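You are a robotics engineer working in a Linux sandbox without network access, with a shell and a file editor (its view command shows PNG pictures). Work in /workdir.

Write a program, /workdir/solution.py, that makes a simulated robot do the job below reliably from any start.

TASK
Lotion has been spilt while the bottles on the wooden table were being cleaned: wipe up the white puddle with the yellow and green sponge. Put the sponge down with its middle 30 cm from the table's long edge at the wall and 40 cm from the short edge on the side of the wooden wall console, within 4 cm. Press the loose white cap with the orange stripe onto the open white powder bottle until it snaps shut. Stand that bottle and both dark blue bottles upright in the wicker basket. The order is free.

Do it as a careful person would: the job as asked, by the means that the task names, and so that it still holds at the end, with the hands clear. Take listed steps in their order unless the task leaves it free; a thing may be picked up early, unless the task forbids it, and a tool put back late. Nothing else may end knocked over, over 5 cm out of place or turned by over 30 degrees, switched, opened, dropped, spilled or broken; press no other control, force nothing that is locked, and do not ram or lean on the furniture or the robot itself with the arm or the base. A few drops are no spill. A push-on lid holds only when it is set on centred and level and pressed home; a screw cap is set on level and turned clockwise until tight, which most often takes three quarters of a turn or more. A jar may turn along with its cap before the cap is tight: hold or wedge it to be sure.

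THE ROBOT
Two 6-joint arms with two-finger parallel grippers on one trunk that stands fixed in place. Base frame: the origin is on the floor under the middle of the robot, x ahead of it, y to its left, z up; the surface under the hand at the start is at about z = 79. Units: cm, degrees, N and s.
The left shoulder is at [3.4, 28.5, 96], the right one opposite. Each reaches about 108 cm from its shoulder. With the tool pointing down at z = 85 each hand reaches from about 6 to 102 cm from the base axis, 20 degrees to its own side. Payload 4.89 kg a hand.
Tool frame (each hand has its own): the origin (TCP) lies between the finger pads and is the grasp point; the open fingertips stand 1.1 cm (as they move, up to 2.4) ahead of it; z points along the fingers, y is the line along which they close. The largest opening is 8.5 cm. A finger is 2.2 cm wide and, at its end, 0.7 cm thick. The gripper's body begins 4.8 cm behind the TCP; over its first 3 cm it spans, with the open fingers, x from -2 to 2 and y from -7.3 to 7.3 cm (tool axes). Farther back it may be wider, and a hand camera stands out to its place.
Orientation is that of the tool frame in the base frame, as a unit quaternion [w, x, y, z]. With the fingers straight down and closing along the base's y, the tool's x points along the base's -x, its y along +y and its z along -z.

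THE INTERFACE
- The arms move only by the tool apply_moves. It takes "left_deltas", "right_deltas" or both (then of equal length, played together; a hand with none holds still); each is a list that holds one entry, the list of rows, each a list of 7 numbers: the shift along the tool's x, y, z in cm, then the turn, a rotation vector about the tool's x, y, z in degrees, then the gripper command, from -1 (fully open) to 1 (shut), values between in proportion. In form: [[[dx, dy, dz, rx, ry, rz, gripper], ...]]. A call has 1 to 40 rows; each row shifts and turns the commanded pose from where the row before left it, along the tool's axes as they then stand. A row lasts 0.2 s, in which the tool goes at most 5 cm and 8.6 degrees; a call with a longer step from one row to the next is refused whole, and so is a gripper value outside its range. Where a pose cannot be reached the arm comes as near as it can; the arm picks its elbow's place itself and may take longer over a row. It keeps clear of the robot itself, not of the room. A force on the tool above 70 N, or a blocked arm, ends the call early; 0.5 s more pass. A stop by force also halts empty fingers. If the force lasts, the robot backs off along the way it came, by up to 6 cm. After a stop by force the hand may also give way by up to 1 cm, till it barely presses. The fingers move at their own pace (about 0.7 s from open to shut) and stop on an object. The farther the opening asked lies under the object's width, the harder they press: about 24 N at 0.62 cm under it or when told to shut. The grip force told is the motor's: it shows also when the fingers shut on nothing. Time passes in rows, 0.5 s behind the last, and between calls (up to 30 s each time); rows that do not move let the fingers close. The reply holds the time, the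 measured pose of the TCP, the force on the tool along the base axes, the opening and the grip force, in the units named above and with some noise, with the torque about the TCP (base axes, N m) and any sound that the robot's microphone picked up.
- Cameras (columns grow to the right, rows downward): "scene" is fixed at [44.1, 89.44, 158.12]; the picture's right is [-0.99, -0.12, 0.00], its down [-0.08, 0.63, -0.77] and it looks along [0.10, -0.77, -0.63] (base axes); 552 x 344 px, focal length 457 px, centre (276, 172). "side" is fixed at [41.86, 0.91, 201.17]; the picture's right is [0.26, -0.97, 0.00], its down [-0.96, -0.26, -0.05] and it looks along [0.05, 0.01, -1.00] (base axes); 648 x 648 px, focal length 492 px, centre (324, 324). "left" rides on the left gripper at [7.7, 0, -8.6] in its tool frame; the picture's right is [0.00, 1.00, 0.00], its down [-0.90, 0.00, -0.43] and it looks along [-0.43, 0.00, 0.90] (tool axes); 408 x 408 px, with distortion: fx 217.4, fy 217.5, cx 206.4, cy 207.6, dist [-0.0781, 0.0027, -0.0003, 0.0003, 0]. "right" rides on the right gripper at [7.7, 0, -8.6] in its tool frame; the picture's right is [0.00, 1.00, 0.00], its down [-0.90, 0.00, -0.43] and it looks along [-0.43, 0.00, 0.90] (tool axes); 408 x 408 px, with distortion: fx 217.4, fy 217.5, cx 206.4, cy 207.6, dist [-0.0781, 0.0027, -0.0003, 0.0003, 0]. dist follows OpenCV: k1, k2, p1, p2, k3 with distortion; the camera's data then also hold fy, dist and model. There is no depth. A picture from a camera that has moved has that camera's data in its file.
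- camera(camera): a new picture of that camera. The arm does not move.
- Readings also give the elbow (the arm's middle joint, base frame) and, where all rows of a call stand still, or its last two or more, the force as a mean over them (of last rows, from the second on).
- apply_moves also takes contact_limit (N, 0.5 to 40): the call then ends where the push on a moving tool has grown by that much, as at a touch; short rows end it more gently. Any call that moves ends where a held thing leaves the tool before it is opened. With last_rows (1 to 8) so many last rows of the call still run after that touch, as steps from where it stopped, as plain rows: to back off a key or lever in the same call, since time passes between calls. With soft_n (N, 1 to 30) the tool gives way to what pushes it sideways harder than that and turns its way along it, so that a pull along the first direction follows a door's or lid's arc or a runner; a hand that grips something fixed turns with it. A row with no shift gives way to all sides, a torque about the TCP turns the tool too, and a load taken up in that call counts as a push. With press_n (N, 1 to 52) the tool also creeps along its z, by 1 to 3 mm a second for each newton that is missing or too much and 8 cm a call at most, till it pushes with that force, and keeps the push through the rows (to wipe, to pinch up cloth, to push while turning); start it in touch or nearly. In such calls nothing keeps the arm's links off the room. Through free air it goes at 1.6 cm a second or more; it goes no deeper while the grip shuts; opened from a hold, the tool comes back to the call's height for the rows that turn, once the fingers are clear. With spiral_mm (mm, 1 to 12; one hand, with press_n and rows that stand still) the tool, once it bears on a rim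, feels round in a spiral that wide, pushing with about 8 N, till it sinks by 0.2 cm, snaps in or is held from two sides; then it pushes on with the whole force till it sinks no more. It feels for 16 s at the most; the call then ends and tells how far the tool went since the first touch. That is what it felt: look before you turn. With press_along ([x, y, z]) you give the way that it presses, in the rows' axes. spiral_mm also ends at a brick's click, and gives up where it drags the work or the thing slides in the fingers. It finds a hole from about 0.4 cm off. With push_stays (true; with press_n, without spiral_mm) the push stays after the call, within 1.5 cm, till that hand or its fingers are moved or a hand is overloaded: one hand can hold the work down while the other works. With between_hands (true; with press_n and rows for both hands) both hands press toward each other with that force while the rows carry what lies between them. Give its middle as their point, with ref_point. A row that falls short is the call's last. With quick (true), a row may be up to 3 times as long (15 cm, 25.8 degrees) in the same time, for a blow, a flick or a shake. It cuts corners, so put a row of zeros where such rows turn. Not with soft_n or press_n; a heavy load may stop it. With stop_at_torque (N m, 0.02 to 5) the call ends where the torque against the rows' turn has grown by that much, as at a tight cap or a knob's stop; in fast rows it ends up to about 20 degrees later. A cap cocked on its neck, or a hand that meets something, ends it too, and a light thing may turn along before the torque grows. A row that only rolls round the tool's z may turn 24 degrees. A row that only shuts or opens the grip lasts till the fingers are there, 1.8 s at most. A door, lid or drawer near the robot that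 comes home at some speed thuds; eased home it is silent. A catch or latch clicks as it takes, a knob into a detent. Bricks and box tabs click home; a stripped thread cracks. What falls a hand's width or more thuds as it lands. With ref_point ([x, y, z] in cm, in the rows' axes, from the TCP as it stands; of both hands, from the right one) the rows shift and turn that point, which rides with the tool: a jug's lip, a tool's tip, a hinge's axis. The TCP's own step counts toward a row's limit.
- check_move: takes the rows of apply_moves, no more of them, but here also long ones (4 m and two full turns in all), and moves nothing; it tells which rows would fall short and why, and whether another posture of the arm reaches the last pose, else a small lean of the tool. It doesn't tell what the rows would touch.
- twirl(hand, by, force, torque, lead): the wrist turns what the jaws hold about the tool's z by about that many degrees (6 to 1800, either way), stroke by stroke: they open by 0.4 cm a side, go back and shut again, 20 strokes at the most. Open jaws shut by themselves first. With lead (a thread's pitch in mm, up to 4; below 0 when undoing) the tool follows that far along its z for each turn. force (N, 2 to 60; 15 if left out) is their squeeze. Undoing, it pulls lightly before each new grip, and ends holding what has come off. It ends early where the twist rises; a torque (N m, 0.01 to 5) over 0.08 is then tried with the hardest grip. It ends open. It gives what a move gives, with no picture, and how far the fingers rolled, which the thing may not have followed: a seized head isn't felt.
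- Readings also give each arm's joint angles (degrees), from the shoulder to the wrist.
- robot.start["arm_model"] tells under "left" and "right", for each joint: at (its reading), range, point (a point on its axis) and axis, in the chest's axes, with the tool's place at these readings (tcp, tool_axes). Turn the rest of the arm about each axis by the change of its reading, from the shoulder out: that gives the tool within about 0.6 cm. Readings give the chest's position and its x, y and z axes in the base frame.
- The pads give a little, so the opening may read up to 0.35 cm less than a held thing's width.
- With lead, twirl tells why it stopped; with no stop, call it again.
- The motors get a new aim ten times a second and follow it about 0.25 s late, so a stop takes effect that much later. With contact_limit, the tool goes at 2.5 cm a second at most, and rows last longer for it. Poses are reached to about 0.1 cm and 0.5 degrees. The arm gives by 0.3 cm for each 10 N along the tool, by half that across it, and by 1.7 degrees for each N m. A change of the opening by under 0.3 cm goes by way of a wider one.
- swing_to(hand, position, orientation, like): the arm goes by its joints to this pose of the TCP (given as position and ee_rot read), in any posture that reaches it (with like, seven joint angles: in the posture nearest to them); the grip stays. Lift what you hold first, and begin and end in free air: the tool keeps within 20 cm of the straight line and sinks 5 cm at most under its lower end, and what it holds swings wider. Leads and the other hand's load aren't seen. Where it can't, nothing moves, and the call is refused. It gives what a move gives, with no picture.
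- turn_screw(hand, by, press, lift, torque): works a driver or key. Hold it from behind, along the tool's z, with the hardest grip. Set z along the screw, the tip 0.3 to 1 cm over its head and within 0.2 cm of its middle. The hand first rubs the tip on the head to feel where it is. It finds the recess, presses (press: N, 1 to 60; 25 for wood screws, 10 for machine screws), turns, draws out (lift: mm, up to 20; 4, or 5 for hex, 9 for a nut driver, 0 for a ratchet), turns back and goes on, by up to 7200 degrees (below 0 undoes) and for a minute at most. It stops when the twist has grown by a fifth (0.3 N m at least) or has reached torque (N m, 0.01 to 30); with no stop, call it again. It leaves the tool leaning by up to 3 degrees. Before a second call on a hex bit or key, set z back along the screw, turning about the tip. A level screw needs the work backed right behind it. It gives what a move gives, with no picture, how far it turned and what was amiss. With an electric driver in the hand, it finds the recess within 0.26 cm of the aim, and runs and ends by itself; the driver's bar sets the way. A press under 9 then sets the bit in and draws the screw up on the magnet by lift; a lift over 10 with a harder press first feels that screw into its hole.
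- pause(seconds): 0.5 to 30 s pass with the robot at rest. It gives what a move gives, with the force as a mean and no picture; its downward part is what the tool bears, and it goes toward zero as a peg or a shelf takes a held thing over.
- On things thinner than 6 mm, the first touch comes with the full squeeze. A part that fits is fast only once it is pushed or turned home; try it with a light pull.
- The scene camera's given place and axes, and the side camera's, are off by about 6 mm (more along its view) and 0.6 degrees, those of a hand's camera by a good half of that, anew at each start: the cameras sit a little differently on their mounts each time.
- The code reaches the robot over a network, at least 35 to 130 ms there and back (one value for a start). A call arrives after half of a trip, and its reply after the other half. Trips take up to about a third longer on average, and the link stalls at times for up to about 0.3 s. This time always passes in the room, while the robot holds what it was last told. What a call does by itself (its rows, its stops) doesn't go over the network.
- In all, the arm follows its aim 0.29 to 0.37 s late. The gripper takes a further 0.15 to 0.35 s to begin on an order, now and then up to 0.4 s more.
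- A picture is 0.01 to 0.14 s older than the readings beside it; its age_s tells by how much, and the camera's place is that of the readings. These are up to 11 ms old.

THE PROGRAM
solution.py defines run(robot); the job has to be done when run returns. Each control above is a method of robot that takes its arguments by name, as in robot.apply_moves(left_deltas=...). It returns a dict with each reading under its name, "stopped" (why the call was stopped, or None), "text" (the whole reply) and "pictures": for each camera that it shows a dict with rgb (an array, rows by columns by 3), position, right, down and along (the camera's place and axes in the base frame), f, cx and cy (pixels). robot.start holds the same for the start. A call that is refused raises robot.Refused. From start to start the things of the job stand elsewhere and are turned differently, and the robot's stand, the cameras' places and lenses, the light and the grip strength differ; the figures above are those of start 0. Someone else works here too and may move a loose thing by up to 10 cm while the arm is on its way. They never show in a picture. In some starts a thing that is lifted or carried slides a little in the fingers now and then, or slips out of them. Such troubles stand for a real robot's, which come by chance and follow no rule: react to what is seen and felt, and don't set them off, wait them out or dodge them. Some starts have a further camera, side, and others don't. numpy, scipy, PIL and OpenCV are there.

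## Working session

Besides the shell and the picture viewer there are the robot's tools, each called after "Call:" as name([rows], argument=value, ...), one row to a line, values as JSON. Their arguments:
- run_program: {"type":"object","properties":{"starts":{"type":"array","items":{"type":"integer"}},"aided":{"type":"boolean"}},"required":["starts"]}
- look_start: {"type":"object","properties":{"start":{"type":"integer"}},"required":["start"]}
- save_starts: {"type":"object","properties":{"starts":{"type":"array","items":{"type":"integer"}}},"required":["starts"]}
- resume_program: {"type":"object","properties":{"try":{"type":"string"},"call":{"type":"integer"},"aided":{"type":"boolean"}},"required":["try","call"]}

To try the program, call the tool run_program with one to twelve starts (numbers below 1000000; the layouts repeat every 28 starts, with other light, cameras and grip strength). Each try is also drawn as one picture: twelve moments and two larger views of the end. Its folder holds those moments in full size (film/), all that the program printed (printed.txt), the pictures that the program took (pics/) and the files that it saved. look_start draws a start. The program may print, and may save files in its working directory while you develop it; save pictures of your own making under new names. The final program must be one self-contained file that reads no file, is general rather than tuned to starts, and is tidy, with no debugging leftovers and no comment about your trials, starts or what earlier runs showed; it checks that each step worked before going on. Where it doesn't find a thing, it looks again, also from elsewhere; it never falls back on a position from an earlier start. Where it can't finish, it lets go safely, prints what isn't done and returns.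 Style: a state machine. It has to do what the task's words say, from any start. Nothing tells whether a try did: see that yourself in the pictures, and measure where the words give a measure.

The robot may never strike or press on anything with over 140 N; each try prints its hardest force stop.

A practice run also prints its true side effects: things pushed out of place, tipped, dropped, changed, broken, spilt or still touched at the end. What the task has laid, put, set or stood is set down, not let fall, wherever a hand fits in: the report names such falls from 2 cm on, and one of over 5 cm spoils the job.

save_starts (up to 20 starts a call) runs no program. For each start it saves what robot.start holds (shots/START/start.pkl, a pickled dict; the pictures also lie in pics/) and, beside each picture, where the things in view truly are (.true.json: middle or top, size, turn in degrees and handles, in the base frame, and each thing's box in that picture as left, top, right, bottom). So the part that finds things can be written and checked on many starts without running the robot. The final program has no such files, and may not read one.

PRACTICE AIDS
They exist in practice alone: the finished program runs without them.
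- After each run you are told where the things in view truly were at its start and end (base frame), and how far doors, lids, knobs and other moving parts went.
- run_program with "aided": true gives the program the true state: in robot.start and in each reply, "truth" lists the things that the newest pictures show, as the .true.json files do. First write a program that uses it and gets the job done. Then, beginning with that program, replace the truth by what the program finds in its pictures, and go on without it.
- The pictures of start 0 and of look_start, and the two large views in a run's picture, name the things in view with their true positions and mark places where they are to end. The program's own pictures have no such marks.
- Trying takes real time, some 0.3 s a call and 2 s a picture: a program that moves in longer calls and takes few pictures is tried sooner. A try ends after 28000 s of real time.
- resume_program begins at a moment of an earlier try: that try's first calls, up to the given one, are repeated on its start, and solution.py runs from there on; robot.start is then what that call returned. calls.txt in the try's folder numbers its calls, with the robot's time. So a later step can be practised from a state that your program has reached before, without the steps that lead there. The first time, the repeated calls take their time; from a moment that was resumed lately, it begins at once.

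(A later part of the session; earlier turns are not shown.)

```bash
cd /workdir/dev; cat src/60_plan.py src/70_body.py
```

```text
# ------------------------------------------------------------------ planning

Load = namedtuple("Load", "name shape hold")
Grasp = namedtuple("Grasp", "cost hand pose width")
HAND_BALLS = np.array([[0, 0, -1, 5.5], [0, 0, -7, 7.5], [7.5, 0, -10, 3.5], [0, 0, -12, 5.5]])
APPROACH, LIFT = 7.0, 3.0
ROW_SHIFT, ROW_TURN, ROW_JOINT = 4.4, 7.5, 11.0
NARROW, WIDE, ROUND = (0, 180), (90, 270), range(0, 360, 15)
LEANS = (0, 15, 30, 45, 55, 65, -20, -40, -55)

# Where to take each shape: the width between the fingers, then height, azimuths, tilts, how far the TCP
# stays back from the shape's axis, and a cost. The powder bottle is held on its shoulder's edge, since a
# pad that ends just under that edge hooks into it.
GRIPS = {
    BLUE: [(4.1, 17.5, NARROW, LEANS, 0.0, 0.0), (4.1, 18.4, ROUND, LEANS, 0.0, 0.5),
           (4.1, 18.2, ROUND, (55, 65, -55, -65), 0.8, 2.0)],
    POWDER: [(4.1, 12.2, np.add(NARROW, skew), LEANS, 0.0, abs(skew) / 12) for skew in (0, -12, 12, -24, 24)]
    + [(7.0, 12.2, WIDE, LEANS, 0.0, 2.5), (7.0, 8.0, WIDE, (55, 65, -55, -65), 0.4, 3.0)],
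    CAP: [(4.1, 3.2, np.add(NARROW, skew), (0, 15, 30, -15, -30), 0.0, abs(skew) / 6) for skew in (0, -15, 15)]
    + [(7.0, 2.8, WIDE, (0, 15, 30, -15, -30), 0.0, 4.0), (7.0, 2.0, WIDE, (45, 135, -45, -135), 0.6, 0.0)],
    SPONGE: [(6.4, 2.8, NARROW, (0, 15, 30, -15, -30), 0.0, 0.0), (6.4, 1.6, NARROW, (45, -45), 1.5, 0.0)],
}
GRIPS[CAPPED] = GRIPS[POWDER]


@functools.lru_cache(maxsize=None)
def grips(shape):
    """For each width of a grip on this shape, the tool poses in the shape's frame and their costs."""
    ways, level = {}, 1.0 if shape.height > 10 else 30.0
    for width, height, azimuths, tilts, back, cost in GRIPS[shape]:
        for azimuth, tilt in itertools.product(azimuths, tilts):
            ways.setdefault(width, []).append((backed(tool_pose(height * UP, azimuth, tilt), back),
                                               cost + level * (min(abs(tilt), 65) / 55) ** 2 + (tilt < 0)))
    return {width: [np.array(column) for column in zip(*rows)] for width, rows in ways.items()}


def open_gap(width):
    """The opening with which the fingers come to a thing of this width, and leave it."""
    return min(width + 2.8, OPEN)


def shut_gap(shape, width):
    """The opening to ask for so as to hold a thing; the soft sponge is only squeezed a little."""
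    return 0.67 * width if shape is SPONGE else 0.0


def backed(poses, distance):
    """Tool poses drawn back along their own z."""
    return poses @ frame(np.eye(3), [0, 0, -distance])


def raised(poses, height):
    return frame(np.eye(3), height * UP) @ poses


class Planner:
    """Finds grasps, places and paths that keep the arm clear of everything in the world."""

    def __init__(self, world, tools):
        self.world, self.tools = world, tools
        self.random = np.random.default_rng(0)

    def park(self, hand):
        """A pose out of the other arm's way, from which the hand's camera sees the table."""
        places = np.array([[38, 70, 122], [45, 66, 124], [52, 64, 128], [56, 54, 130], [52, 42, 134]])
        poses = tool_pose(places * [1, SIDE[hand], 1], np.full(len(places), -40.0 * SIDE[hand]), 10.0)
        far_off = tool_pose([30.0, -80.0 * SIDE[hand], 120.0], 0.0)
        return poses[np.argmax(np.minimum(self.slack(hand, poses, other=far_off), 1.5))]

    def slack(self, hand, poses, gap=OPEN, load=None, target=None, skip=None, other=None):
        """For each pose, the room (cm) beyond the least that is allowed; -inf where it is out of reach.

        The fingers may come close to the target and the load may touch it; the skipped thing does not count.
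        Until the table is mapped, the fingers stay above the tallest things and the links above the basket.
        """
        _, good, links = solve_arm(hand, poses)
        out = np.full(len(poses), -np.inf)
        if not good.any():
            return out
        world, poses = self.world, poses[good]
        centres, radii = link_balls(links)
        centres = centres[good]
        fingers = apply(poses, gripper_points(round(gap, 1)))
        skip = (load.name if load else skip,)
        if world.clutter is None:
            off_front = np.maximum(centres[..., ::2] * [-1, 1] - [-FRONT_X, TABLE_Z + BASKET.height], 0)
            rooms = [fingers[..., 2] - TABLE_Z - TALLEST, np.linalg.norm(off_front, axis=-1) - radii - 0.5]
        else:
            rooms = [np.minimum(world.distance(centres, skip, 12.0), world.table.distance(centres)) - radii - 1.0,
                     world.distance(fingers, skip + (target,)) - 0.6, 4 * (world.table.distance(fingers + 0.3 * UP) - 0.4)]
        if target is not None:
            rooms.append(4 * (world.things[target].distance(fingers) - 0.2))
        balls = HAND_BALLS
        if load:
            skin = apply(poses @ load.hold, load.shape.skin)
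            rooms += [world.distance(skin, skip + (target,)) - 0.3, world.table.distance(skin + 3 * UP) - 0.3,
                      np.where(skin[..., 2] < TABLE_Z - 1, -1.0, 3.0)]
            axis = apply(load.hold, np.outer([0.2, 0.5, 0.8], UP) * load.shape.height)
            balls = np.vstack([balls, np.append(axis, np.full((3, 1), 4.5), 1)])
        own = apply(poses, balls[:, :3])
        apart = np.linalg.norm(own[:, :, None] - centres[:, None, :23], axis=-1) - balls[:, 3, None] - radii[:23]
        rooms.append(apart.min(2) - 1.0)
        idle = other_hand(hand)
        other = self.tools[idle] if other is None else other
        their, their_radii = link_balls(solve_arm(idle, other[None])[2])
        their = np.vstack([their[0], apply(other, HAND_BALLS[:, :3]), *world.fixed_cameras])
        their_radii = np.concatenate([their_radii, HAND_BALLS[:, 3], np.ones(len(world.fixed_cameras))])
        apart = np.linalg.norm(np.concatenate([centres, own], 1)[:, :, None] - their, axis=-1)
        rooms.append((apart - their_radii).min(2) - np.append(radii, balls[:, 3]) - 3.0)
        out[good] = np.min([room.min(1) for room in rooms], 0)
        return out

    @staticmethod
    def strain(hand, poses):
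        """A cost that grows toward the joints' limits and into the other arm's half of the table."""
        joints = solve_arm(hand, poses)[0]
        spare = np.minimum(joints - JOINT_LOW, JOINT_HIGH - joints)
        crossing = np.maximum(-SIDE[hand] * poses[:, 1, 3], 0) / 30
        return (np.maximum(1 - spare / 25, 0) ** 2).sum(1) * 2 + (joints[:, 5] / 200) ** 2 + crossing

    def sweep(self, hand, stages, cost, limit):
        """Rank candidates that each pass through several stages (poses, options of slack) of a move."""
        alive = np.ones(len(cost), bool)
        for poses, _ in stages:
            alive &= solve_arm(hand, poses)[1]
        cost = cost + np.max([self.strain(hand, poses) for poses, _ in stages], 0)
        order, ranked = np.flatnonzero(alive)[np.argsort(cost[alive])], []
        other = self.park(other_hand(hand))
        for start in range(0, len(order), 40):
            batch, least = order[start:start + 40], 3.0
            for poses, options in stages:
                if len(batch):
                    least = np.minimum(least, self.slack(hand, poses[batch], other=other, **options))
                    batch, least = batch[least >= 0], least[least >= 0]
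            ranked += [(cost[k] + 0.8 * max(2.2 - room, 0) ** 2, k) for k, room in zip(batch, np.atleast_1d(least))]
            if len(ranked) >= limit and sorted(ranked)[limit - 1][0] <= cost[order[start:start + 41][-1]] + 0.3:
                break
        return sorted(ranked)[:limit]

    def grasps(self, name, limit=12):
        """Ways to take a thing and lift it, the best first."""
        thing, found = self.world.things[name], []
        for width, (poses, cost) in grips(thing.shape).items():
            poses = thing.pose @ poses
            stages = [(backed(poses, share * APPROACH), dict(gap=open_gap(width), target=name)) for share in (0, 0.4, 1)]
            stages += [(raised(poses, height), dict(gap=width, skip=name)) for height in (0, LIFT)]
            found += [Grasp(total, hand, poses[k], width)
                      for hand in HANDS for total, k in self.sweep(hand, stages, cost, limit)]
        return sorted(found, key=lambda grasp: grasp.cost)

    def hover(self, shape, spot):
        """How high over its spot a load waits for the last look: clear of the basket's rim, if it is to go in."""
        inside = self.world.in_basket(Thing(shape, spot))
        return max(TABLE_Z + BASKET.height + 2.5 - spot[2, 3] if inside else 0, 4.0)

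    def placing(self, hand, load, width, spots):
        """The cost and tool pose of the best way to leave the load at one of the spots (poses, costs)."""
        if not len(spots[0]):
            return np.inf, None
        poses, hover = spots[0] @ inverse(load.hold), self.hover(load.shape, spots[0][0])
        onto = "powder bottle" if spots[0][0][2, 3] > TABLE_Z + SHOULDER - 1 else None
        stages = [(raised(poses, share * hover), dict(gap=width, load=load, target=onto))
                  for share in (0, 0.3, 0.65, 1)]
        stages += [(backed(poses, distance), dict(gap=open_gap(width), skip=load.name, target=onto))
                   for distance in (0, APPROACH)]
        ranked = self.sweep(hand, stages, spots[1], 1)
        return (ranked[0][0], poses[ranked[0][1]]) if ranked else (np.inf, None)

    def transfer(self, name, spots):
        """The whole cost, and the best grasp from which the thing can be set down at one of the spots."""
        thing, best = self.world.things[name], (np.inf, None)
        for grasp in self.grasps(name):
            if grasp.cost >= best[0]:
                break
            load = Load(name, thing.shape, inverse(grasp.pose) @ thing.pose)
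            cost = grasp.cost + self.placing(grasp.hand, load, grasp.width, spots)[0]
            best = min(best, (cost, grasp), key=lambda pair: pair[0])
        return best

    def stroke(self, hand, load, gap, patch):
        """Tool poses that wipe over these points in widening circles, or None if there is no room for that."""
        angles = np.arange(0.0, 1441, 30)
        spiral = np.minimum(angles / 230, 1)[:, None] * turn(2, angles)[:, :, 0]
        spots = sponge_spots((patch.min(0) + patch.max(0)) / 2)[0]
        overhang = [np.maximum(np.abs(apply(inverse(spot), patch)) - SPONGE.half, 0).max() for spot in spots]
        poses = spots @ inverse(load.hold)
        cost = overhang + np.array([gulf(self.tools[hand], pose)[1] for pose in poses]) / 120
        for radius in (2.0, 1.2):
            stages = [(frame(np.eye(3), shift) @ poses, dict(gap=gap, load=load))
                      for shift in (*(radius * spiral[-12::2]), 4 * UP)]
            for _, k in self.sweep(hand, stages, cost, 1):
                return frame(np.eye(3), radius * spiral) @ poses[k]
        return None

    def route(self, hand, goal, gap=OPEN, load=None, start=None, other=None):
        """Poses, one for each row, that lead to the goal through free air; None if no way is found."""
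        start = self.tools[hand] if start is None else start
        first, last = polar(hand, start), polar(hand, goal)
        last[3] = first[3] + wrap(last[3] - first[3])
        ends = self.slack(hand, np.array([start, goal]), gap, load, other=other)
        best = (np.inf, None)
        for count, corners in enumerate(self.detours(first, last)):
            if count >= 24 and best[1] is not None:
                break
            knots = np.vstack([np.linspace(a, b, int(stride(a, b) * 2.5) + 2)[:-1]
                               for a, b in zip(corners, corners[1:])] + [corners[-1]])
            poses = cartesian(hand, knots)
            joints, good, _ = solve_arm(hand, poses)
            gone = np.append(0, np.cumsum(np.maximum(stride(knots[:-1], knots[1:]),
                                                     np.abs(np.diff(joints, axis=0)).max(1) / ROW_JOINT)))
            if not good[gone > 0.5].all() or np.diff(gone).max() > 2.5 or gone[-1] >= best[0]:
                continue
            room = self.slack(hand, poses, gap, load, other=other)
            room[~good] = 0
            leaving = np.logical_and.accumulate(room < 0) * min(ends[0] - 0.4, 0)
            if (room < np.minimum(leaving, ends[1] - 0.1 + gone[-1] - gone)).any():
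                continue
            cost = gone[-1] + len(corners) + 1.5 * np.trapezoid(np.maximum(3 - room, 0) ** 2, gone)
            if cost < best[0]:
                best = (cost, (knots, gone, room))
        return None if best[1] is None else cartesian(hand, paced(*best[1], 0.75 if load else 1.0))

    def detours(self, first, last):
        """Corner lists of paths to try: straight, over the top, and then by way of random places."""
        others = last - [0, 0, 0, 360 * np.sign(last[3] - first[3]), 0, 0]
        for end in (last, others):
            yield [first, end]
        for rise, radius, end in itertools.product((0, 6, 12, 19, 27), (110, 85), (last, others)):
            height = min(first[2], end[2]) + rise if rise else max(first[2], end[2])
            yield [first] + [np.array([min(p[0], radius), p[1], max(p[2], height), *p[3:]]) for p in (first, end)] + [end]
        for _ in range(500):
            end = last if self.random.random() < 0.7 else others
            vias = [p + [-self.random.uniform(0, 6), 0, self.random.uniform(0, 20), 0, 0, 0] for p in (first, end)]
            middle = first + (end - first) * self.random.random(6)
            middle[[0, 2]] = self.random.uniform(35, 85), self.random.uniform(100, 135)
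            yield [first, vias[0], middle, vias[1], end]


def polar(hand, pose):
    """A tool pose as radius and bearing from the arm's base, height, azimuth, tilt and roll."""
    offset = pose[:3, 3] - arm_base(hand)
    return np.array([np.hypot(*offset[:2]), heading(offset), pose[2, 3], *tool_angles(pose)])


def cartesian(hand, knots):
    radius, bearing, height, azimuth, tilt, roll = knots.T
    level = arm_base(hand)[:2] + radius[:, None] * turn(2, bearing)[:, :2, 0]
    return tool_pose(np.append(level, height[:, None], 1), azimuth, tilt, roll)


def stride(a, b):
    """How many rows at full pace lie between polar poses."""
    d = b - a
    shift = np.sqrt(d[..., 0] ** 2 + (np.radians(d[..., 1]) * np.maximum(a[..., 0], b[..., 0])) ** 2 + d[..., 2] ** 2)
    return np.maximum(shift / ROW_SHIFT, np.linalg.norm(d[..., 3:], axis=-1) / ROW_TURN)


def paced(knots, gone, room, top):
    """One knot for each row: slow at the ends, in corners and where there is little room."""
    keep = np.append(True, np.diff(gone) > 1e-6)
    knots, gone, room = knots[keep], gone[keep], room[keep]
    if len(knots) < 3:
        return knots[-1:]
    steps = np.diff(gone)
    ways = np.diff(knots, axis=0) * [1, 1.2, 1, 0.3, 0.4, 0.4]
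    ways /= np.linalg.norm(ways, axis=1, keepdims=True)
    pace = np.clip(0.3 + 0.15 * room, 0.25, top)
    pace[1:-1] = np.minimum(pace[1:-1], np.clip((ways[1:] * ways[:-1]).sum(1), 0.45, 1) ** 2)
    pace[[0, -1]] = 0.15
    pace = np.sqrt((pace ** 2 + 0.4 * np.abs(gone[:, None] - gone)).min(1))
    time = np.append(0, np.cumsum(2 * steps / (pace[1:] + pace[:-1])))
    ticks = np.linspace(0, time[-1], int(np.ceil(time[-1])) + 1)[1:]
    return np.stack([np.interp(ticks, time, column) for column in knots.T], 1)


def basket_spots(world, name):
    """Poses for a bottle standing in the basket, with costs that leave room for the others."""
    basket, shape = world.things["basket"], world.things[name].shape
    inside = [basket.local(thing.middle)[0] for other, thing in world.things.items()
              if other != name and world.in_basket(thing)]
    x, y, yaw = (g.ravel() for g in np.meshgrid([-9.5, -8, -4.5, -1.5, 0, 1.5, 4.5, 8, 9.5], [-2.5, 0, 2.5],
                                                np.arange(0, 360, 15)))
    cost = 0.5 * np.minimum(np.abs(x), np.abs(np.abs(x) - 9)) + 0.1 * np.abs(y) + 0.6 * np.cos(np.radians(yaw)) ** 2
    if shape is not BLUE:
        cost += 0.1 * np.abs(x)
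    for taken in inside:
        cost += np.maximum(8.5 - np.abs(x - taken), 0)
    return basket.pose @ frame(turn(2, yaw), np.stack([x, y, 0 * x + BASKET_FLOOR], 1)), cost


def table_spots(world, name, near, rest="upright"):
    """Poses for a thing on the open table, with costs that grow with the distance from a point."""
    shape, corners = world.things[name].shape, world.table.outline()
    places = level_grid(corners.min(0), corners.max(0), 4.0).reshape(-1, 3).astype(float)
    room = np.minimum(world.distance(places + 0.4 * UP, (name,), 14.0), world.table.inset(places))
    room = np.minimum(room, np.linalg.norm(places[:, None] - world.spill, axis=2).min(1, initial=20.0))
    cost = 0.04 * np.linalg.norm((places - near)[:, :2], axis=1) + 0.4 * np.maximum(13 - room, 0)
    cost[(room < 6) | np.array([world.ground(place) > TABLE_Z for place in places])] = np.inf
    chosen = [k for k in np.argsort(cost)[:40] if cost[k] < np.inf]
    poses = np.array([resting(shape, *places[k, :2], yaw, rest) for k in chosen for yaw in range(0, 360, 30)])
    poses = poses.reshape(-1, 4, 4)
    return np.vstack([poses, poses @ frame(turn(2, 180), 0)]), np.tile(np.repeat(cost[chosen], 12), 2)


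def sponge_spots(point):
    """Poses for the sponge flat on the table with its middle over this point."""
    return np.array([resting(SPONGE, *point[:2], yaw) for yaw in ROUND]), np.zeros(len(ROUND))


def seats(bottle):
    """The two poses of the cap, home on this bottle."""
    return bottle.pose @ frame(turn(2, np.array([0.0, 180.0])), SHOULDER * UP), np.zeros(2)


# ------------------------------------------------------------------ moving

class Body:
    """Plays moves on the robot and keeps its latest readings."""

    def __init__(self, robot, world):
        self.robot, self.world = robot, world
        self.tools, self.gaps, self.sounds = {}, {}, []
        self.hand, self.load = None, None
        self.note(robot.start)
        self.aims, self.openings = dict(self.tools), dict(self.gaps)
        self.planner = Planner(world, self.tools)

    def note(self, reply):
        self.reply = reply
        for hand in HANDS:
            rotation = Rotation.from_quat(np.roll(reply[hand + "_ee_rot"], -1)).as_matrix()
            self.tools[hand] = frame(rotation, reply[hand + "_position"])
            self.gaps[hand] = reply[hand + "_finger_gap"]
        self.sounds += re.findall("snap|pop|thud", str(reply.get("heard", "")))
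        if self.load:
            self.hold(self.hand, self.load)

    def hold(self, hand, load):
        self.hand, self.load = hand, load
        self.world.things[load.name] = Thing(load.shape, self.tools[hand] @ load.hold)

    def load_of(self, hand):
        return self.load if hand == self.hand else None

    def force(self, hand):
        return np.array(self.reply.get(hand + "_mean force", self.reply[hand + "_force"]), float)

    def gripping(self):
        return self.gaps[self.hand] > 1.0 and self.reply[self.hand + "_grip_force"] > 1.5

    def play(self, hand, poses, still=0, **options):
        """Run through the poses, one a row; tells why the move stopped, or None."""
        aims = [self.aims[hand], *poses]
        aims += aims[-1:] * still
        steps = [inverse(a) @ b for a, b in zip(aims, aims[1:])]
        grip = float(np.clip(1 - 2 * self.openings[hand] / OPEN, -1, 1))
        rows = np.array([[*step[:3, 3], *Rotation.from_matrix(step[:3, :3]).as_rotvec(True), grip] for step in steps])
        for part in np.array_split(np.arange(len(rows)), (len(rows) + 39) // 40):
            self.note(self.robot.apply_moves(**{hand + "_deltas": [rows[part].tolist()]}, **options))
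            stopped = self.reply["stopped"]
            self.aims[hand] = self.tools[hand] if stopped or "press_n" in options else aims[part[-1] + 1]
            if self.load and not self.gripping():
                lost, self.load = self.load, None
                del self.world.things[lost.name]
                raise Dropped(lost.name)
            if stopped:
                return stopped
        return None

    def lines(self, hand, corners, pace=1.0, still=0, **options):
        """Go straight from corner to corner at that many cm a row."""
        poses = []
        for start, goal in zip([self.aims[hand], *corners], corners):
            shift = goal[:3, 3] - start[:3, 3]
            spin = Rotation.from_matrix(start[:3, :3].T @ goal[:3, :3]).as_rotvec(True)
            count = int(max(np.linalg.norm(shift) / pace, np.linalg.norm(spin) / min(3 * pace, ROW_TURN))) + 1
            poses += [frame(start[:3, :3] @ rotation_of(spin * k / count), start[:3, 3] + shift * k / count)
                      for k in range(1, count + 1)]
        return self.play(hand, poses, still, **options)

    def line(self, hand, goal, pace=1.0, still=0, **options):
        return self.lines(hand, [goal], pace, still, **options)

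    def settle(self, hand, goal, within):
        """Make up for the arm's give till the tool is that close to the goal."""
        for _ in range(4):
            distance, angle = gulf(self.tools[hand], goal)
            if distance < within and angle < 8 * within:
                return
            if distance > 4 or angle > 12:
                raise Trouble("the arm fell short")
            self.line(hand, self.aims[hand] @ inverse(self.tools[hand]) @ goal, still=1)

    def travel(self, hand, goal, within=0.7):
        """Go to the goal through free air, with whatever the hand holds."""
        if (gulf(self.tools[hand], goal) < [0.5, 1.0]).all():
            return
        gap = max(self.gaps[hand], self.openings[hand])
        poses = self.planner.route(hand, goal, gap, self.load_of(hand), self.aims[hand])
        if poses is None:
            raise Trouble("no free way for the %s arm" % hand)
        if self.play(hand, poses, still=1):
            raise Trouble("the %s arm was stopped on its way" % hand)
        self.settle(hand, goal, within)

    def park(self, hand):
        self.travel(hand, self.planner.park(hand))

    def set_gap(self, hand, opening):
        """Open or shut the fingers with the arm at rest."""
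        if abs(opening - self.openings[hand]) > 0.2:
            self.openings[hand] = opening
            self.play(hand, [], still=1)

    def let_go(self):
        """Open the fingers round the load, wider if its weight still hangs on them, and draw them off it."""
        hand, self.load = self.hand, None
        for opening in (open_gap(self.gaps[hand]), OPEN):
            self.set_gap(hand, opening)
            self.play(hand, [], still=3)
            if self.force(hand)[2] > -1.0:
                break
        self.line(hand, backed(self.aims[hand], APPROACH), 1.0)

    def lower(self):
        """Leave the load on whatever is straight below it."""
        lowest = np.vstack(self.world.things[self.load.name].parts())[:, 2].min()
        self.line(self.hand, raised(self.aims[self.hand], TABLE_Z - 2 - lowest), 0.5, contact_limit=3.5)
        self.let_go()

    def back_off(self, hand):
        """Open the empty fingers and raise them off whatever is near."""
        self.set_gap(hand, OPEN)
        heights = np.arange(1.0, 11)
        way_up = np.array([raised(self.aims[hand], height) for height in heights])
        room = self.planner.slack(hand, np.vstack([self.aims[hand][None], way_up]))
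        free = np.logical_and.accumulate(room[1:] > min(room[0], 0) - 0.5)
        if free.any():
            self.line(hand, way_up[free][-1])
```

```bash
cd /workdir/dev; cat src/75_eyes.py src/80_job.py
```

```text
# ------------------------------------------------------------------ seeing

WANTED = {"basket": BASKET, "blue bottle": BLUE, "other blue bottle": BLUE, "powder bottle": POWDER,
          "green bottle": GREEN, "cap": CAP, "sponge": SPONGE}
FALLEN = {BLUE: ("flat", "edge"), POWDER: ("flat", "edge"), CAPPED: ("flat", "edge"), GREEN: ("flat",),
          CAP: ("flat", "inverted"), SPONGE: ("flat",), BASKET: ()}
GOOD_FIT = 0.62

# The left hand camera's place, azimuth and tilt for the views of a survey.
HIGH_VIEWS = (((40, 27, 137), 0, -12), ((64, 22, 132), 0, 8), ((75, 20, 124), -60, -5), ((79, 48, 128), -90, 0))
LOW_VIEWS = (((44, 74, 114), -80, 35),)


def viewpoint(hand, place, azimuth, tilt):
    """Tool pose that puts the left hand's camera at this place, or the right one's at its mirror image."""
    pose = tool_pose(np.array(place) * [1, SIDE[hand], 1], azimuth * SIDE[hand], tilt)
    return pose @ frame(np.eye(3), -CAMERA_IN_TOOL)


class Eyes:
    """Takes pictures and keeps the world in step with them."""

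    def __init__(self, robot, world, body):
        self.robot, self.world, self.body = robot, world, body
        self.fixed = [camera for camera in robot.start["pictures"] if camera not in HANDS]
        world.fixed_cameras = [robot.start["pictures"][camera]["position"] for camera in self.fixed]
        self.mounts = {camera: np.zeros(6) for camera in (*HANDS, *self.fixed)}
        self.shapes = dict(WANTED)
        self.calibrated = False

    def snap(self, *cameras):
        body, views = self.body, []
        carried = [self.world.things[body.load.name]] if body.load else []
        for camera in cameras:
            picture = self.robot.camera(camera=camera)["pictures"][camera]
            views.append(View(camera, picture, self.mounts[camera], body.tools, body.gaps, carried))
        return views

    def look(self, hand):
        """Fresh pictures from the hand and the fixed cameras, with the world brought up to date."""
        views = self.snap(*self.fixed, hand)
        self.update(views)
        return views

    def update(self, views):
        """Follow the things that are no longer where they were; one that cannot be followed is a Trouble."""
        world = self.world
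        for name in [name for name in world.things if not (self.body.load and name == self.body.load.name)]:
            thing, others = world.things[name], world.others(name)
            rating = rate(thing, views, world, others)
            if rating.count < 25 or rating.share >= GOOD_FIT:
                continue
            found, better = search(thing.shape, views, world, others, near=(thing.middle, 16))
            if better.share >= max(GOOD_FIT, rating.share + 0.15) and better.count >= 25:
                world.things[name] = found
            elif missing(thing, views, world, others):
                del world.things[name]
                raise Trouble("the %s is not where it was" % name)

    def sharpen(self, name, views):
        """Refine a thing at rest on close pictures."""
        world = self.world
        world.things[name] = fit(world.things[name], views, world, world.others(name), ON_GROUND / 4)

    def check_load(self, views):
        """Find how the load sits in the fingers now."""
        body, world = self.body, self.world
        tool, thing, others = body.tools[body.hand], world.things[body.load.name], world.others(body.load.name)
        across = np.cross(tool[:3, 1], thing.pose[:3, 2])
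        axes = np.stack([across / np.linalg.norm(across), tool[:3, 1], thing.pose[:3, 2]], 1)
        found = fit(thing, views, world, others, IN_HAND, axes, held=True)
        body.hold(body.hand, body.load._replace(hold=inverse(tool) @ found.pose))
        return rate(found, views, world, others, held=True)

    def tour(self, viewpoints, shift):
        """Pictures from those of the viewpoints that each hand can reach; the hands end parked."""
        body, views = self.body, []
        for hand in HANDS:
            for place, azimuth, tilt in viewpoints:
                pose = viewpoint(hand, place + shift, azimuth, tilt)
                if body.planner.slack(hand, pose[None])[0] > 0:
                    body.travel(hand, pose)
                    views += self.snap(hand)
            body.park(hand)
        return views

    def survey(self, round_number):
        """Look over the whole table from many sides, each round from other places, and find everything anew."""
        shift = np.array([[0, 0, 0], [-4, 9, 3], [-3, -7, -2]][round_number % 3])
        for hand in HANDS:
            self.body.set_gap(hand, OPEN)
            self.body.park(hand)
        views = self.tour(HIGH_VIEWS, shift)
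        if not self.calibrated:
            self.sketch(views)
        views += self.tour(LOW_VIEWS, shift * UP)
        latest = self.snap(*HANDS, *self.fixed)
        if not self.calibrated:
            self.tune(views + latest)
        latest = [view for view in latest if view.by_hand or view.name in self.fixed]
        self.interpret(views + latest)
        self.update(latest)

    def sketch(self, views):
        """A first model of the table, good enough to move about in."""
        table = find_table(views)
        if table is None:
            raise Trouble("the table was not found")
        self.world.table = table
        self.find_all(views, 0.4, fallen=False)
        map_clutter(views, self.world)

    def tune(self, views):
        """Work out how the cameras sit on their mounts; a fixed one that disagrees is not used."""
        world = self.world
        calibrate([(name, views) for name in world.things], self.mounts, world)
        for camera in list(self.fixed):
            own = [view for view in views if view.name == camera]
            ratings = [rate(thing, own, world, world.others(name)) for name, thing in world.things.items()]
            if sum(r.share * r.count for r in ratings) < 0.5 * sum(r.count for r in ratings):
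                self.fixed.remove(camera)
        for view in views:
            view.masks.clear()
        world.table = find_table(views) or world.table
        self.calibrated = True

    def interpret(self, views):
        self.find_all(views, GOOD_FIT - 0.1, fallen=True)
        puddle = find_puddle(views, self.world)
        if len(puddle) * SPILL_STEP ** 2 > 2:
            self.world.spill = puddle
        map_clutter(views, self.world)

    def find_all(self, views, least, fallen):
        """Keep the things that the pictures bear out, and search the whole table for the others."""
        world = self.world
        for name, thing in list(world.things.items()):
            if rate(thing, views, world, world.others(name)).share < 0.75:
                del world.things[name]
        for name, shape in self.shapes.items():
            if name not in world.things:
                thing, rating = search(shape, views, world, world.others())
                if fallen and rating.share < 0.75 and FALLEN[shape]:
                    thing, rating = max((thing, rating), search(shape, views, world, world.others(), FALLEN[shape]),
                                        key=lambda pair: pair[1].share)
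                if rating.share >= least:
                    world.things[name] = thing


# ------------------------------------------------------------------ the job

Task = namedtuple("Task", "name state spots delay")
BOTTLES = ("powder bottle", "blue bottle", "other blue bottle")
TRIES, STEPS = 8, 200
HALFWAY = np.array([62.0, 0.0, TABLE_Z])
FEW_DROPS = 0.8


def patches(points):
    """The points in groups that one rub can cover, the largest first; a puddle stays in one piece."""
    groups = fcluster(linkage(points, "single"), 1.0, "distance") if len(points) > 1 else np.ones(len(points), int)
    pieces = sorted((points[groups == k] for k in np.unique(groups)), key=len, reverse=True)
    merged = []
    for piece in pieces:
        near = [k for k, other in enumerate(merged) if np.linalg.norm(other.mean(0) - piece.mean(0)) < 2.5]
        if near:
            merged[near[0]] = np.vstack([merged[near[0]], piece])
        else:
            merged.append(piece)
    return merged


class Job:
    """The state machine: each state does one step, checks it and returns the next state."""

    def __init__(self, robot):
        self.world = World()
        self.body = Body(robot, self.world)
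        self.eyes = Eyes(robot, self.world, self.body)
        self.planner = self.body.planner
        self.task, self.grasp = None, None
        self.tries, self.fell = Counter(), set()
        self.surveys, self.surveys_in_vain = 0, 0
        self.wiped, self.puddle = False, None

    def run(self):
        state = self.survey
        for _ in range(STEPS):
            try:
                state = state()
            except (Trouble, self.body.robot.Refused) as trouble:
                print("Trouble:", trouble)
                if isinstance(trouble, Dropped):
                    self.fell.add(trouble.name)
                state = self.recover
            if state is None:
                break
        self.finish()

    # ---- what is left to do

    @property
    def capped(self):
        return self.eyes.shapes["powder bottle"] is CAPPED

    def stowed(self, name):
        thing = self.world.things.get(name)
        return thing is not None and thing.upright and self.world.in_basket(thing) and name not in self.fell

    def sponge_laid(self):
        sponge = self.world.things.get("sponge")
        return (sponge is not None and sponge.upright and "sponge" not in self.fell
                and np.linalg.norm((sponge.middle - self.world.table.sponge_goal)[:2]) < 2.0)

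    def undone(self):
        """What the task still asks for, in words."""
        if self.world.table is None:
            return ["everything, since the table was not found"]
        checks = [(self.stowed(name), "standing the %s in the basket" % name) for name in BOTTLES]
        checks += [(self.capped, "capping the powder bottle"), (self.wiped, "wiping up the puddle"),
                   (self.sponge_laid(), "putting the sponge in its place")]
        return [words for done, words in checks if not done]

    def tasks(self):
        """The steps that can be taken now; one with a delay comes first only if it is much easier.

        A thing that has fallen is stood up first; one that no grasp gets to its goal is set down halfway.
        """
        world, things, tasks = self.world, self.world.things, []
        for name in (name for name in (*BOTTLES, "cap", "sponge") if name in things):
            thing = things[name]
            if not thing.upright:
                rest = "flat" if thing.lean > 135 else "upright"
                tasks.append(Task(name, self.put, functools.partial(table_spots, world, name, thing.middle, rest), -25))
                continue
            if name in BOTTLES and "basket" in things and not self.stowed(name):
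                distance = min(np.linalg.norm((thing.middle - arm_base(hand))[:2]) for hand in HANDS)
                tasks.append(Task(name, self.put, functools.partial(basket_spots, world, name),
                                  0 if name == "powder bottle" else 20 - distance / 12))
            elif name == "cap" and self.stowed("powder bottle"):
                tasks.append(Task(name, self.cap, lambda: seats(things["powder bottle"]), -15))
            elif name == "sponge" and len(world.spill):
                tasks.append(Task(name, self.wipe, lambda: sponge_spots(world.spill.mean(0)), 40))
            elif name == "sponge" and not self.sponge_laid():
                tasks.append(Task(name, self.put, lambda: sponge_spots(world.table.sponge_goal), 40))
            else:
                continue
            tasks.append(Task(name, self.put, functools.partial(table_spots, world, name, HALFWAY), 100))
        return [task for task in tasks if self.tries[task.name, task.delay > 90, task.state] < TRIES]

    # ---- the states

    def survey(self):
        """Look over the table; again from other places, if something is not found."""
        self.surveys += 1
        self.surveys_in_vain += 1
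        if self.surveys_in_vain > 4:
            return None
        self.eyes.survey(self.surveys - 1)
        lacking = set(self.eyes.shapes) - set(self.world.things) - {"green bottle"}
        if self.surveys_in_vain < 3 and (lacking or not (self.wiped or len(self.world.spill))):
            return self.survey
        return self.choose

    def choose(self):
        """Pick the next step; with none left, the job ends once a survey has borne that out."""
        best = (np.inf, None, None)
        for task in sorted(self.tasks(), key=lambda task: task.delay):
            if task.delay < best[0]:
                cost, grasp = self.planner.transfer(task.name, task.spots())
                best = min(best, (cost + task.delay, task, grasp), key=lambda plan: plan[0])
        _, self.task, self.grasp = best
        if self.task is None:
            return None if self.surveys_in_vain and not self.undone() else self.survey
        self.tries[self.task.name, self.task.delay > 90, self.task.state] += 1
        self.surveys_in_vain = 0
        return self.take

    def take(self):
        """Go to the thing, look at it from close by, and grip it."""
        body, eyes, things = self.body, self.eyes, self.world.things
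        name, (_, hand, planned, width) = self.task.name, self.grasp
        hold = inverse(planned) @ things[name].pose
        body.park(other_hand(hand))
        body.set_gap(hand, open_gap(width))
        body.travel(hand, backed(planned, APPROACH))
        eyes.sharpen(name, eyes.look(hand))
        thing, pose = things[name], things[name].pose @ inverse(hold)
        way_in = np.array([backed(pose, share * APPROACH) for share in (0, 0.4, 0.8)])
        room = self.planner.slack(hand, way_in, open_gap(width), target=name).min()
        if max(gulf(planned, pose) / [1.5, 12]) > 1 or room < -0.4:
            return self.choose
        body.line(hand, way_in[2])
        if body.line(hand, pose, 0.5, still=1, contact_limit=6):
            body.line(hand, way_in[2])
            raise Trouble("the fingers met something on their way to the %s" % name)
        body.settle(hand, pose, 0.15)
        if missing(thing, eyes.snap(hand), self.world, self.world.others(name)):
            body.line(hand, way_in[2])
            raise Trouble("the %s is not between the fingers" % name)
        body.set_gap(hand, shut_gap(thing.shape, width))
        hold = inverse(body.tools[hand]) @ thing.pose
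        hold[1, 3] -= apply(hold, thing.local(pose[None, :3, 3]) * UP)[0, 1]
        body.hold(hand, Load(name, thing.shape, hold))
        if not body.gripping() or (thing.shape is not SPONGE and not -0.7 < body.gaps[hand] - width < 1.6):
            body.let_go()
            raise Trouble("the %s was not gripped" % name)
        return self.task.state

    def lift(self):
        body = self.body
        body.line(body.hand, raised(body.aims[body.hand], LIFT), 0.75)

    def put(self):
        """Carry the load to one of the task's spots and set it down there."""
        self.lift()
        self.set_down(self.task.spots)
        return self.choose

    def set_down(self, spots):
        body, eyes, world = self.body, self.eyes, self.world
        hand, name, shape = body.hand, body.load.name, body.load.shape
        for _ in range(4):
            pose = self.planner.placing(hand, body.load, body.gaps[hand], spots())[1]
            if pose is None:
                raise Trouble("there is no place for the %s" % name)
            spot = pose @ body.load.hold
            hover = self.planner.hover(shape, spot)
            body.travel(hand, raised(pose, hover))
            before = [thing.middle for thing in world.others(name)]
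            eyes.check_load(eyes.look(hand))
            pose = spot @ inverse(body.load.hold)
            way_down = np.array([raised(pose, share * hover) for share in (0, 0.3, 0.65, 1)])
            if (np.abs(np.subtract(before, [thing.middle for thing in world.others(name)])).max(initial=0) < 1
                    and self.planner.slack(hand, way_down, body.gaps[hand], body.load).min() > -0.3):
                break
        else:
            raise Trouble("the place for the %s does not hold still" % name)
        body.line(hand, way_down[-1])
        touched = body.line(hand, raised(pose, -2.0), 0.5, contact_limit=3.5)
        if not touched or body.tools[hand][2, 3] - pose[2, 3] > 2.0:
            body.line(hand, way_down[-1])
            raise Trouble("the %s did not come to rest where it should" % name)
        body.let_go()
        self.fell.discard(name)
        world.things[name] = Thing(shape, spot)
        eyes.sharpen(name, eyes.look(hand))

    def cap(self):
        """Line the cap up with the neck, feel it on and press it home."""
        body, eyes, world = self.body, self.eyes, self.world
        hand, name = body.hand, "powder bottle"
        self.lift()
        for _ in range(3):
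            pose = self.planner.placing(hand, body.load, body.gaps[hand], self.task.spots())[1]
            if pose is None:
                raise Trouble("the cap cannot be brought onto the bottle")
            aside = np.array([raised(pose, height) @ frame(np.eye(3), [-shift, 0, 0])
                              for height in (5, 8, 11) for shift in (6, 4)])
            room = self.planner.slack(hand, aside, body.gaps[hand], body.load)
            body.travel(hand, aside[np.argmax(np.minimum(room, 1.5))])
            before = world.things[name]
            views = eyes.look(hand)
            eyes.check_load(views)
            eyes.sharpen(name, views)
            if max(gulf(before.pose, world.things[name].pose) / [1.0, 12]) < 1:
                break
        seat = min(self.task.spots()[0], key=lambda spot: gulf(spot, world.things["cap"].pose)[1])
        body.travel(hand, raised(seat @ inverse(body.load.hold), 3.0))
        for offset in [np.zeros(3)] + [0.3 * flat(angle) for angle in range(0, 360, 60)]:
            pose = shifted(seat @ inverse(body.load.hold), offset)
            body.line(hand, raised(pose, 2.4))
            body.settle(hand, raised(pose, 2.4), 0.06)
            body.line(hand, raised(body.aims[hand], -3.4), 0.25, contact_limit=5)
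            if body.tools[hand][2, 3] - pose[2, 3] < 1.1:
                break
        else:
            raise Trouble("the cap does not go over the neck")
        body.sounds.clear()
        body.play(hand, [], still=12, press_n=18, press_along=(-body.tools[hand][2, :3]).tolist())
        if body.sounds[-1:] != ["snap"]:
            body.line(hand, raised(pose, 4), 0.5)
            raise Trouble("the cap did not snap")
        body.let_go()
        del world.things["cap"], eyes.shapes["cap"]
        eyes.shapes[name] = CAPPED
        world.things[name] = Thing(CAPPED, world.things[name].pose)
        return self.choose

    def wipe(self):
        """Wipe over the spill, look, go over what is left, and put the sponge in its place."""
        world = self.world
        self.lift()
        for round_number in range(6):
            if not len(world.spill):
                break
            self.puddle = world.spill.mean(0) if self.puddle is None else self.puddle
            for patch in patches(world.spill)[:5]:
                self.rub(patch)
            traces = self.inspect()
            self.wiped = len(traces) * SPILL_STEP ** 2 < FEW_DROPS
            world.spill = traces[:0] if self.wiped and round_number >= 2 else traces
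        self.set_down(lambda: sponge_spots(world.table.sponge_goal))
        return self.choose

    def rub(self, patch):
        body, hand = self.body, self.body.hand
        corners = self.planner.stroke(hand, body.load, body.gaps[hand], patch)
        if corners is None:
            raise Trouble("the sponge cannot be brought over the spill")
        body.travel(hand, raised(corners[0], 3))
        if not body.line(hand, raised(corners[0], -1.5), 0.4, contact_limit=3):
            raise Trouble("the sponge did not reach the table")
        depth = body.tools[hand][2, 3] - corners[0][2, 3] - 0.5
        if body.lines(hand, raised(corners, depth), 0.7):
            raise Trouble("the wipe was stopped")
        self.lift()

    def inspect(self):
        """What is left round the place of the puddle, looking past the sponge from several places."""
        body, hand, radius = self.body, self.body.hand, 18
        azimuth = tool_angles(body.tools[hand])[0]
        traces = seen = False
        for change in (0, 45, -45, 90, -90, 135, -135, 180):
            poses = np.array([tool_pose(self.puddle + 29 * UP + ahead * flat(azimuth + change), azimuth + change)
                              for ahead in (-1, 9, 19)])
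            for pose in poses[self.planner.slack(hand, poses, body.gaps[hand], body.load) > 1]:
                body.travel(hand, pose)
                pale, clear, grid = find_traces(self.eyes.snap(hand)[0], self.world, self.puddle, radius)
                traces, seen = traces | pale, seen | clear
            if np.any(seen) and seen[np.linalg.norm(grid - self.puddle, axis=-1) < radius - 5].mean() > 0.85:
                return grid[traces]
        raise Trouble("the wiped place could not be seen")

    def recover(self):
        """Set the load down, if there is one, get the hands clear and look at everything again."""
        body = self.body
        if body.load:
            name = body.load.name
            self.tries[name] += 1
            if self.tries[name] > 2 * TRIES:
                return None
            if self.tries[name] % 3:
                self.set_down(functools.partial(table_spots, self.world, name, self.world.things[name].middle))
            else:
                body.lower()
        elif body.hand:
            body.back_off(body.hand)
        return self.survey

    def finish(self):
        """Let go of anything still held, get the hands clear and say how the job stands."""
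        steps = [self.body.lower] * bool(self.body.load) + [functools.partial(self.body.park, hand) for hand in HANDS]
        for step in steps:
            try:
                step()
            except (Trouble, self.body.robot.Refused) as trouble:
                print("Trouble:", trouble)
        undone = self.undone()
        print("Not done: %s." % "; ".join(undone) if undone else "The job is done.")


def run(robot):
    Job(robot).run()
```

```bash
cd /workdir/dev; cat debug.py build.py ed.py replay.py; ls; ls ../runs | tail -30
```

```text
# ================================================================== DEV ONLY
import pickle as _pk, time as _time, traceback as _tb
_log = open("log.txt", "w")
def _say(*a): print(*a, file=_log, flush=True)
def _r(x, n=2): return np.round(np.asarray(x, float), n).tolist()
class _Spy:
    def __init__(s, robot):
        s._r, s.start, s.Refused, s.pics, s.n, s.last, s.job, s.truth = robot, robot.start, robot.Refused, [], 0, robot.start, None, None
    def camera(s, camera):
        r = s._r.camera(camera=camera); s.n += 1
        p = dict(r["pictures"][camera]); p.update(cam=camera, tag=s.n, truth=r.get("truth"), read={k: v for k, v in s.last.items() if k not in ("pictures", "truth", "text", "arm_model")})
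        ok, p["png"] = cv2.imencode(".png", p.pop("rgb"))
        j = s.job
        p["things"] = {n: (t.shape.name, t.pose) for n, t in j.world.things.items()}; p["mount"] = j.eyes.mounts[camera].copy(); p["load"] = j.body.load and j.body.load.name
        s.pics.append(p); s.truth = (s.truth if s.pics[-2:][0]["tag"] == s.n - 1 and s.truth else []) + (r.get("truth") or [])
        _say(s.n, "pic", camera, len(s.pics) - 1)
        return r
    def apply_moves(s, **k):
        r = s.last = s._r.apply_moves(**k); s.n += 1
        h = "left" if "left_deltas" in k else "right"
        _say(s.n, r["time"], h[0], len(k[h + "_deltas"][0]), r[h + "_position"], "F", r.get(h + "_mean force", r[h + "_force"]), "gap", r[h + "_finger_gap"], r[h + "_grip_force"],
             {a: b for a, b in k.items() if "deltas" not in a} or "", (r["stopped"] or "")[:110], r.get("heard", ""))
        return r
def _errs(job, names):
    T = job.body.robot.truth or []
    for n in names:
        t = job.world.things.get(n)
        if t is None: _say("   ", n, "MISSING"); continue
        size = {BLUE: 7.7, POWDER: 7.3, CAPPED: 7.3, CAP: 7.0, BASKET: 34.0, GREEN: 7.4}.get(t.shape)
        c = [x for x in T if "centre" in x and (x.get("size", [0])[0] == size or (t.shape is SPONGE and x["name"] == "sponge"))]
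        m = t.pose[:3, 3] + t.pose[:3, 2] * {BLUE: 9.4, CAPPED: 7.35, GREEN: 8.7}.get(t.shape, t.shape.half[2])
        e = ""
        if c:
            x = min(c, key=lambda x: np.linalg.norm(m - x["centre"])); e = f"err {_r(m - x['centre'])} yaw {wrap(t.yaw - x.get('yaw', t.yaw), 180):.0f} truetilt {x.get('tilt')}"
        _say("   ", n, _r(t.middle, 1), f"yaw {t.yaw:.0f} lean {t.lean:.1f}", e)
def _wrap(cls, name, after=None, show=True):
    f = getattr(cls, name)
    def g(self, *a, **k):
        if show: _say("==", name, self.task.name if cls is Job and self.task else "")
        try: out = f(self, *a, **k)
        except Trouble as t: _say("!!", name, t); raise
        if after: after(self, out, *a)
        return out
    g.__name__ = name; setattr(cls, name, g)
for _n in ("survey", "take", "put", "cap", "wipe", "recover", "right", "turn_over"):
    if hasattr(Job, _n): _wrap(Job, _n)
_wrap(Job, "choose", lambda s, o: s.task and _say("   plan", s.task.name, s.task.state.__name__, s.grasp.hand, _r(s.grasp.cost, 1), _r(tool_angles(s.grasp.pose), 0), s.grasp.width), False)
_wrap(Eyes, "interpret", lambda s, o, v: (_errs(s.robot.job, s.shapes), _say("    table", _r(s.world.table.pose[:2, 3]), "spill", len(s.world.spill), s.fixed, {k: _r(m, 1) for k, m in s.mounts.items() if k in HANDS})), False)
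_wrap(Eyes, "sharpen", lambda s, o, n, v: _errs(s.robot.job, [n]), False)
_wrap(Eyes, "check_load", lambda s, o, v: (_say("    load", o), _errs(s.robot.job, [s.body.load.name])), False)
_wrap(Job, "inspect", lambda s, o, *a: _say("    traces", len(o), len(o) and _r(o.mean(0), 1)), False)
def run(robot):
    spy = _Spy(robot); job = spy.job = Job(spy); t0 = _time.process_time()
    try:
        if "HOOK" in globals(): HOOK(job)
        else: job.run()
    finally:
        _pk.dump(spy.pics, open("pics.pkl", "wb")); print("calls", spy.n, "t", spy.last["time"], "cpu", round(_time.process_time() - t0))
import sys; from data import source
s=source()
if 'final' not in sys.argv:
    s+=open('/workdir/dev/debug.py').read()
    for f in sys.argv[1:]: s+=open('/workdir/dev/'+f).read()
open('/workdir/solution.py','w').write(s); compile(s,'solution.py','exec'); print(len(s.splitlines()),'lines')
import glob
def sub(n,a,b,cnt=1):
    f=glob.glob(f'/workdir/dev/src/{n}_*.py')[0]; s=open(f).read()
    assert a in s,('NOT FOUND',n,a[:60]); open(f,'w').write(s.replace(a,b) if cnt==0 else s.replace(a,b,cnt))
def between(n,a,b,new):
    f=glob.glob(f'/workdir/dev/src/{n}_*.py')[0]; s=open(f).read()
    i=s.index(a); j=s.index(b,i+1) if b else len(s); open(f,'w').write(s[:i]+new+s[j:])
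"rebuild the world of a run from its first survey"
from data import *
import time
SRC=source(80).replace("        out[good] = np.min([room.min(1) for room in rooms], 0)\n","        out[good] = np.min([room.min(1) for room in rooms], 0); self.rooms=np.array([room.min(1) for room in rooms]).T\n")
exec(SRC)
SH={s.name:s for s in (CAP,POWDER,CAPPED,BLUE,GREEN,SPONGE,BASKET)}
def last(s): return sorted(glob.glob(f'/workdir/runs/*_start{s}'))[-1] if not isinstance(s,str) else '/workdir/runs/'+s
def pics(s): return pickle.load(open(last(s)+'/pics.pkl','rb'))
def things_of(p): return {n:Thing(SH[s],P) for n,(s,P) in p['things'].items()}
def view(p,mount=None):
    p=dict(p,rgb=cv2.imdecode(p['png'],1)); T=things_of(p)
    v=View(p['cam'],p,p['mount'] if mount is None else mount,*tools_of(p['read']),[T[p['load']]] if p['load'] else []); v.things=T; return v
def overlay(v,things=None,gamma=0.7):
    im=(255*(v.rgb/255.)**gamma).astype(np.uint8)
    for t in (things if things is not None else v.things.values()):
        for q in outline(v,t)[1]: cv2.circle(im,(int(q[0]+.5),int(q[1]+.5)),1,(255,0,0),-1)
    return im
PAL=np.array([[0,0,0],[150,100,40],[255,255,255],[0,0,255],[0,160,0],[255,255,0],[170,255,170],[200,150,200],[90,90,90]],np.uint8)
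def show(ims,names=None,n=4,size=448):
    ims=[cv2.resize(i,None,fx=size/max(i.shape),fy=size/max(i.shape),interpolation=cv2.INTER_AREA) for i in ims]
    montage(ims,min(n,len(ims)),'/workdir/dev/m1.png',names or list(range(len(ims))))
class Fake:
    def __init__(s,P): s.start={'pictures':{p['cam']:p for p in P[:20]}}
def rebuild(s):
    P=pics(s); W=World(); E=Eyes(Fake(P),W,None)
    n=next(i for i,p in enumerate(P) if p['cam']=='side')+1
    V=[view(p,E.mounts[p['cam']]) for p in P[:n]]
    E.sketch([v for v in V if v.by_hand][:8]); E.tune(V); E.interpret(V); return P,W,E,V
def cl(W):
    h=(W.clutter<0).sum(2); im=np.zeros(h.shape+(3,),np.uint8); im[...,0]=np.clip(h*9,0,255); im[...,1]=(h>0)*80
    im=cv2.resize(im,None,fx=5,fy=5,interpolation=cv2.INTER_NEAREST)
    for t in W.things.values():
        q=(np.vstack(t.parts())-W.clutter_origin+.5)[:,1::-1]*5; cv2.polylines(im,[cv2.convexHull(q.astype(np.int32))],True,(255,255,255))
    for q in (W.spill-W.clutter_origin+.5)[:,1::-1]*5: im[int(q[1]),int(q[0])]=(0,255,255)
    return im[::-1,::-1].copy()
if __name__=='__main__':
    P=pics(int(sys.argv[1]) if sys.argv[1].isdigit() else sys.argv[1]); idx=list(map(int,sys.argv[2:])); show([overlay(view(P[i])) for i in idx],idx)
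a1.py
build.py
clutter58.pkl
clutter59.pkl
clutter60.pkl
clutter62.pkl
clutter65.pkl
clutter66.pkl
cols.pkl
common.py
crop.py
data.py
debug.py
e1.py
e2.py
e3.py
e4.py
e5.py
ed.py
geo.py
h_stick.py
h_wipe.py
lib0.py
m1.png
m2.png
m3.png
mont.py
o1.txt
o2.txt
rep.py
replay.py
src
src_v1
t_close.py
t_col.py
t_det.py
t_m.py
t_plan.py
t_view.py
t_why.py
012_start109
012_start110
012_start111
012_start112
012_start113
012_start114
012_start115
012_start116
012_start117
012_start118
013_start100
013_start108
013_start111
013_start114
014_start100
014_start107
014_start115
014_start117
015_start107
015_start108
015_start111
015_start114
015_start115
015_start116
015_start117
015_start119
015_start120
015_start121
015_start122
015_start123
```

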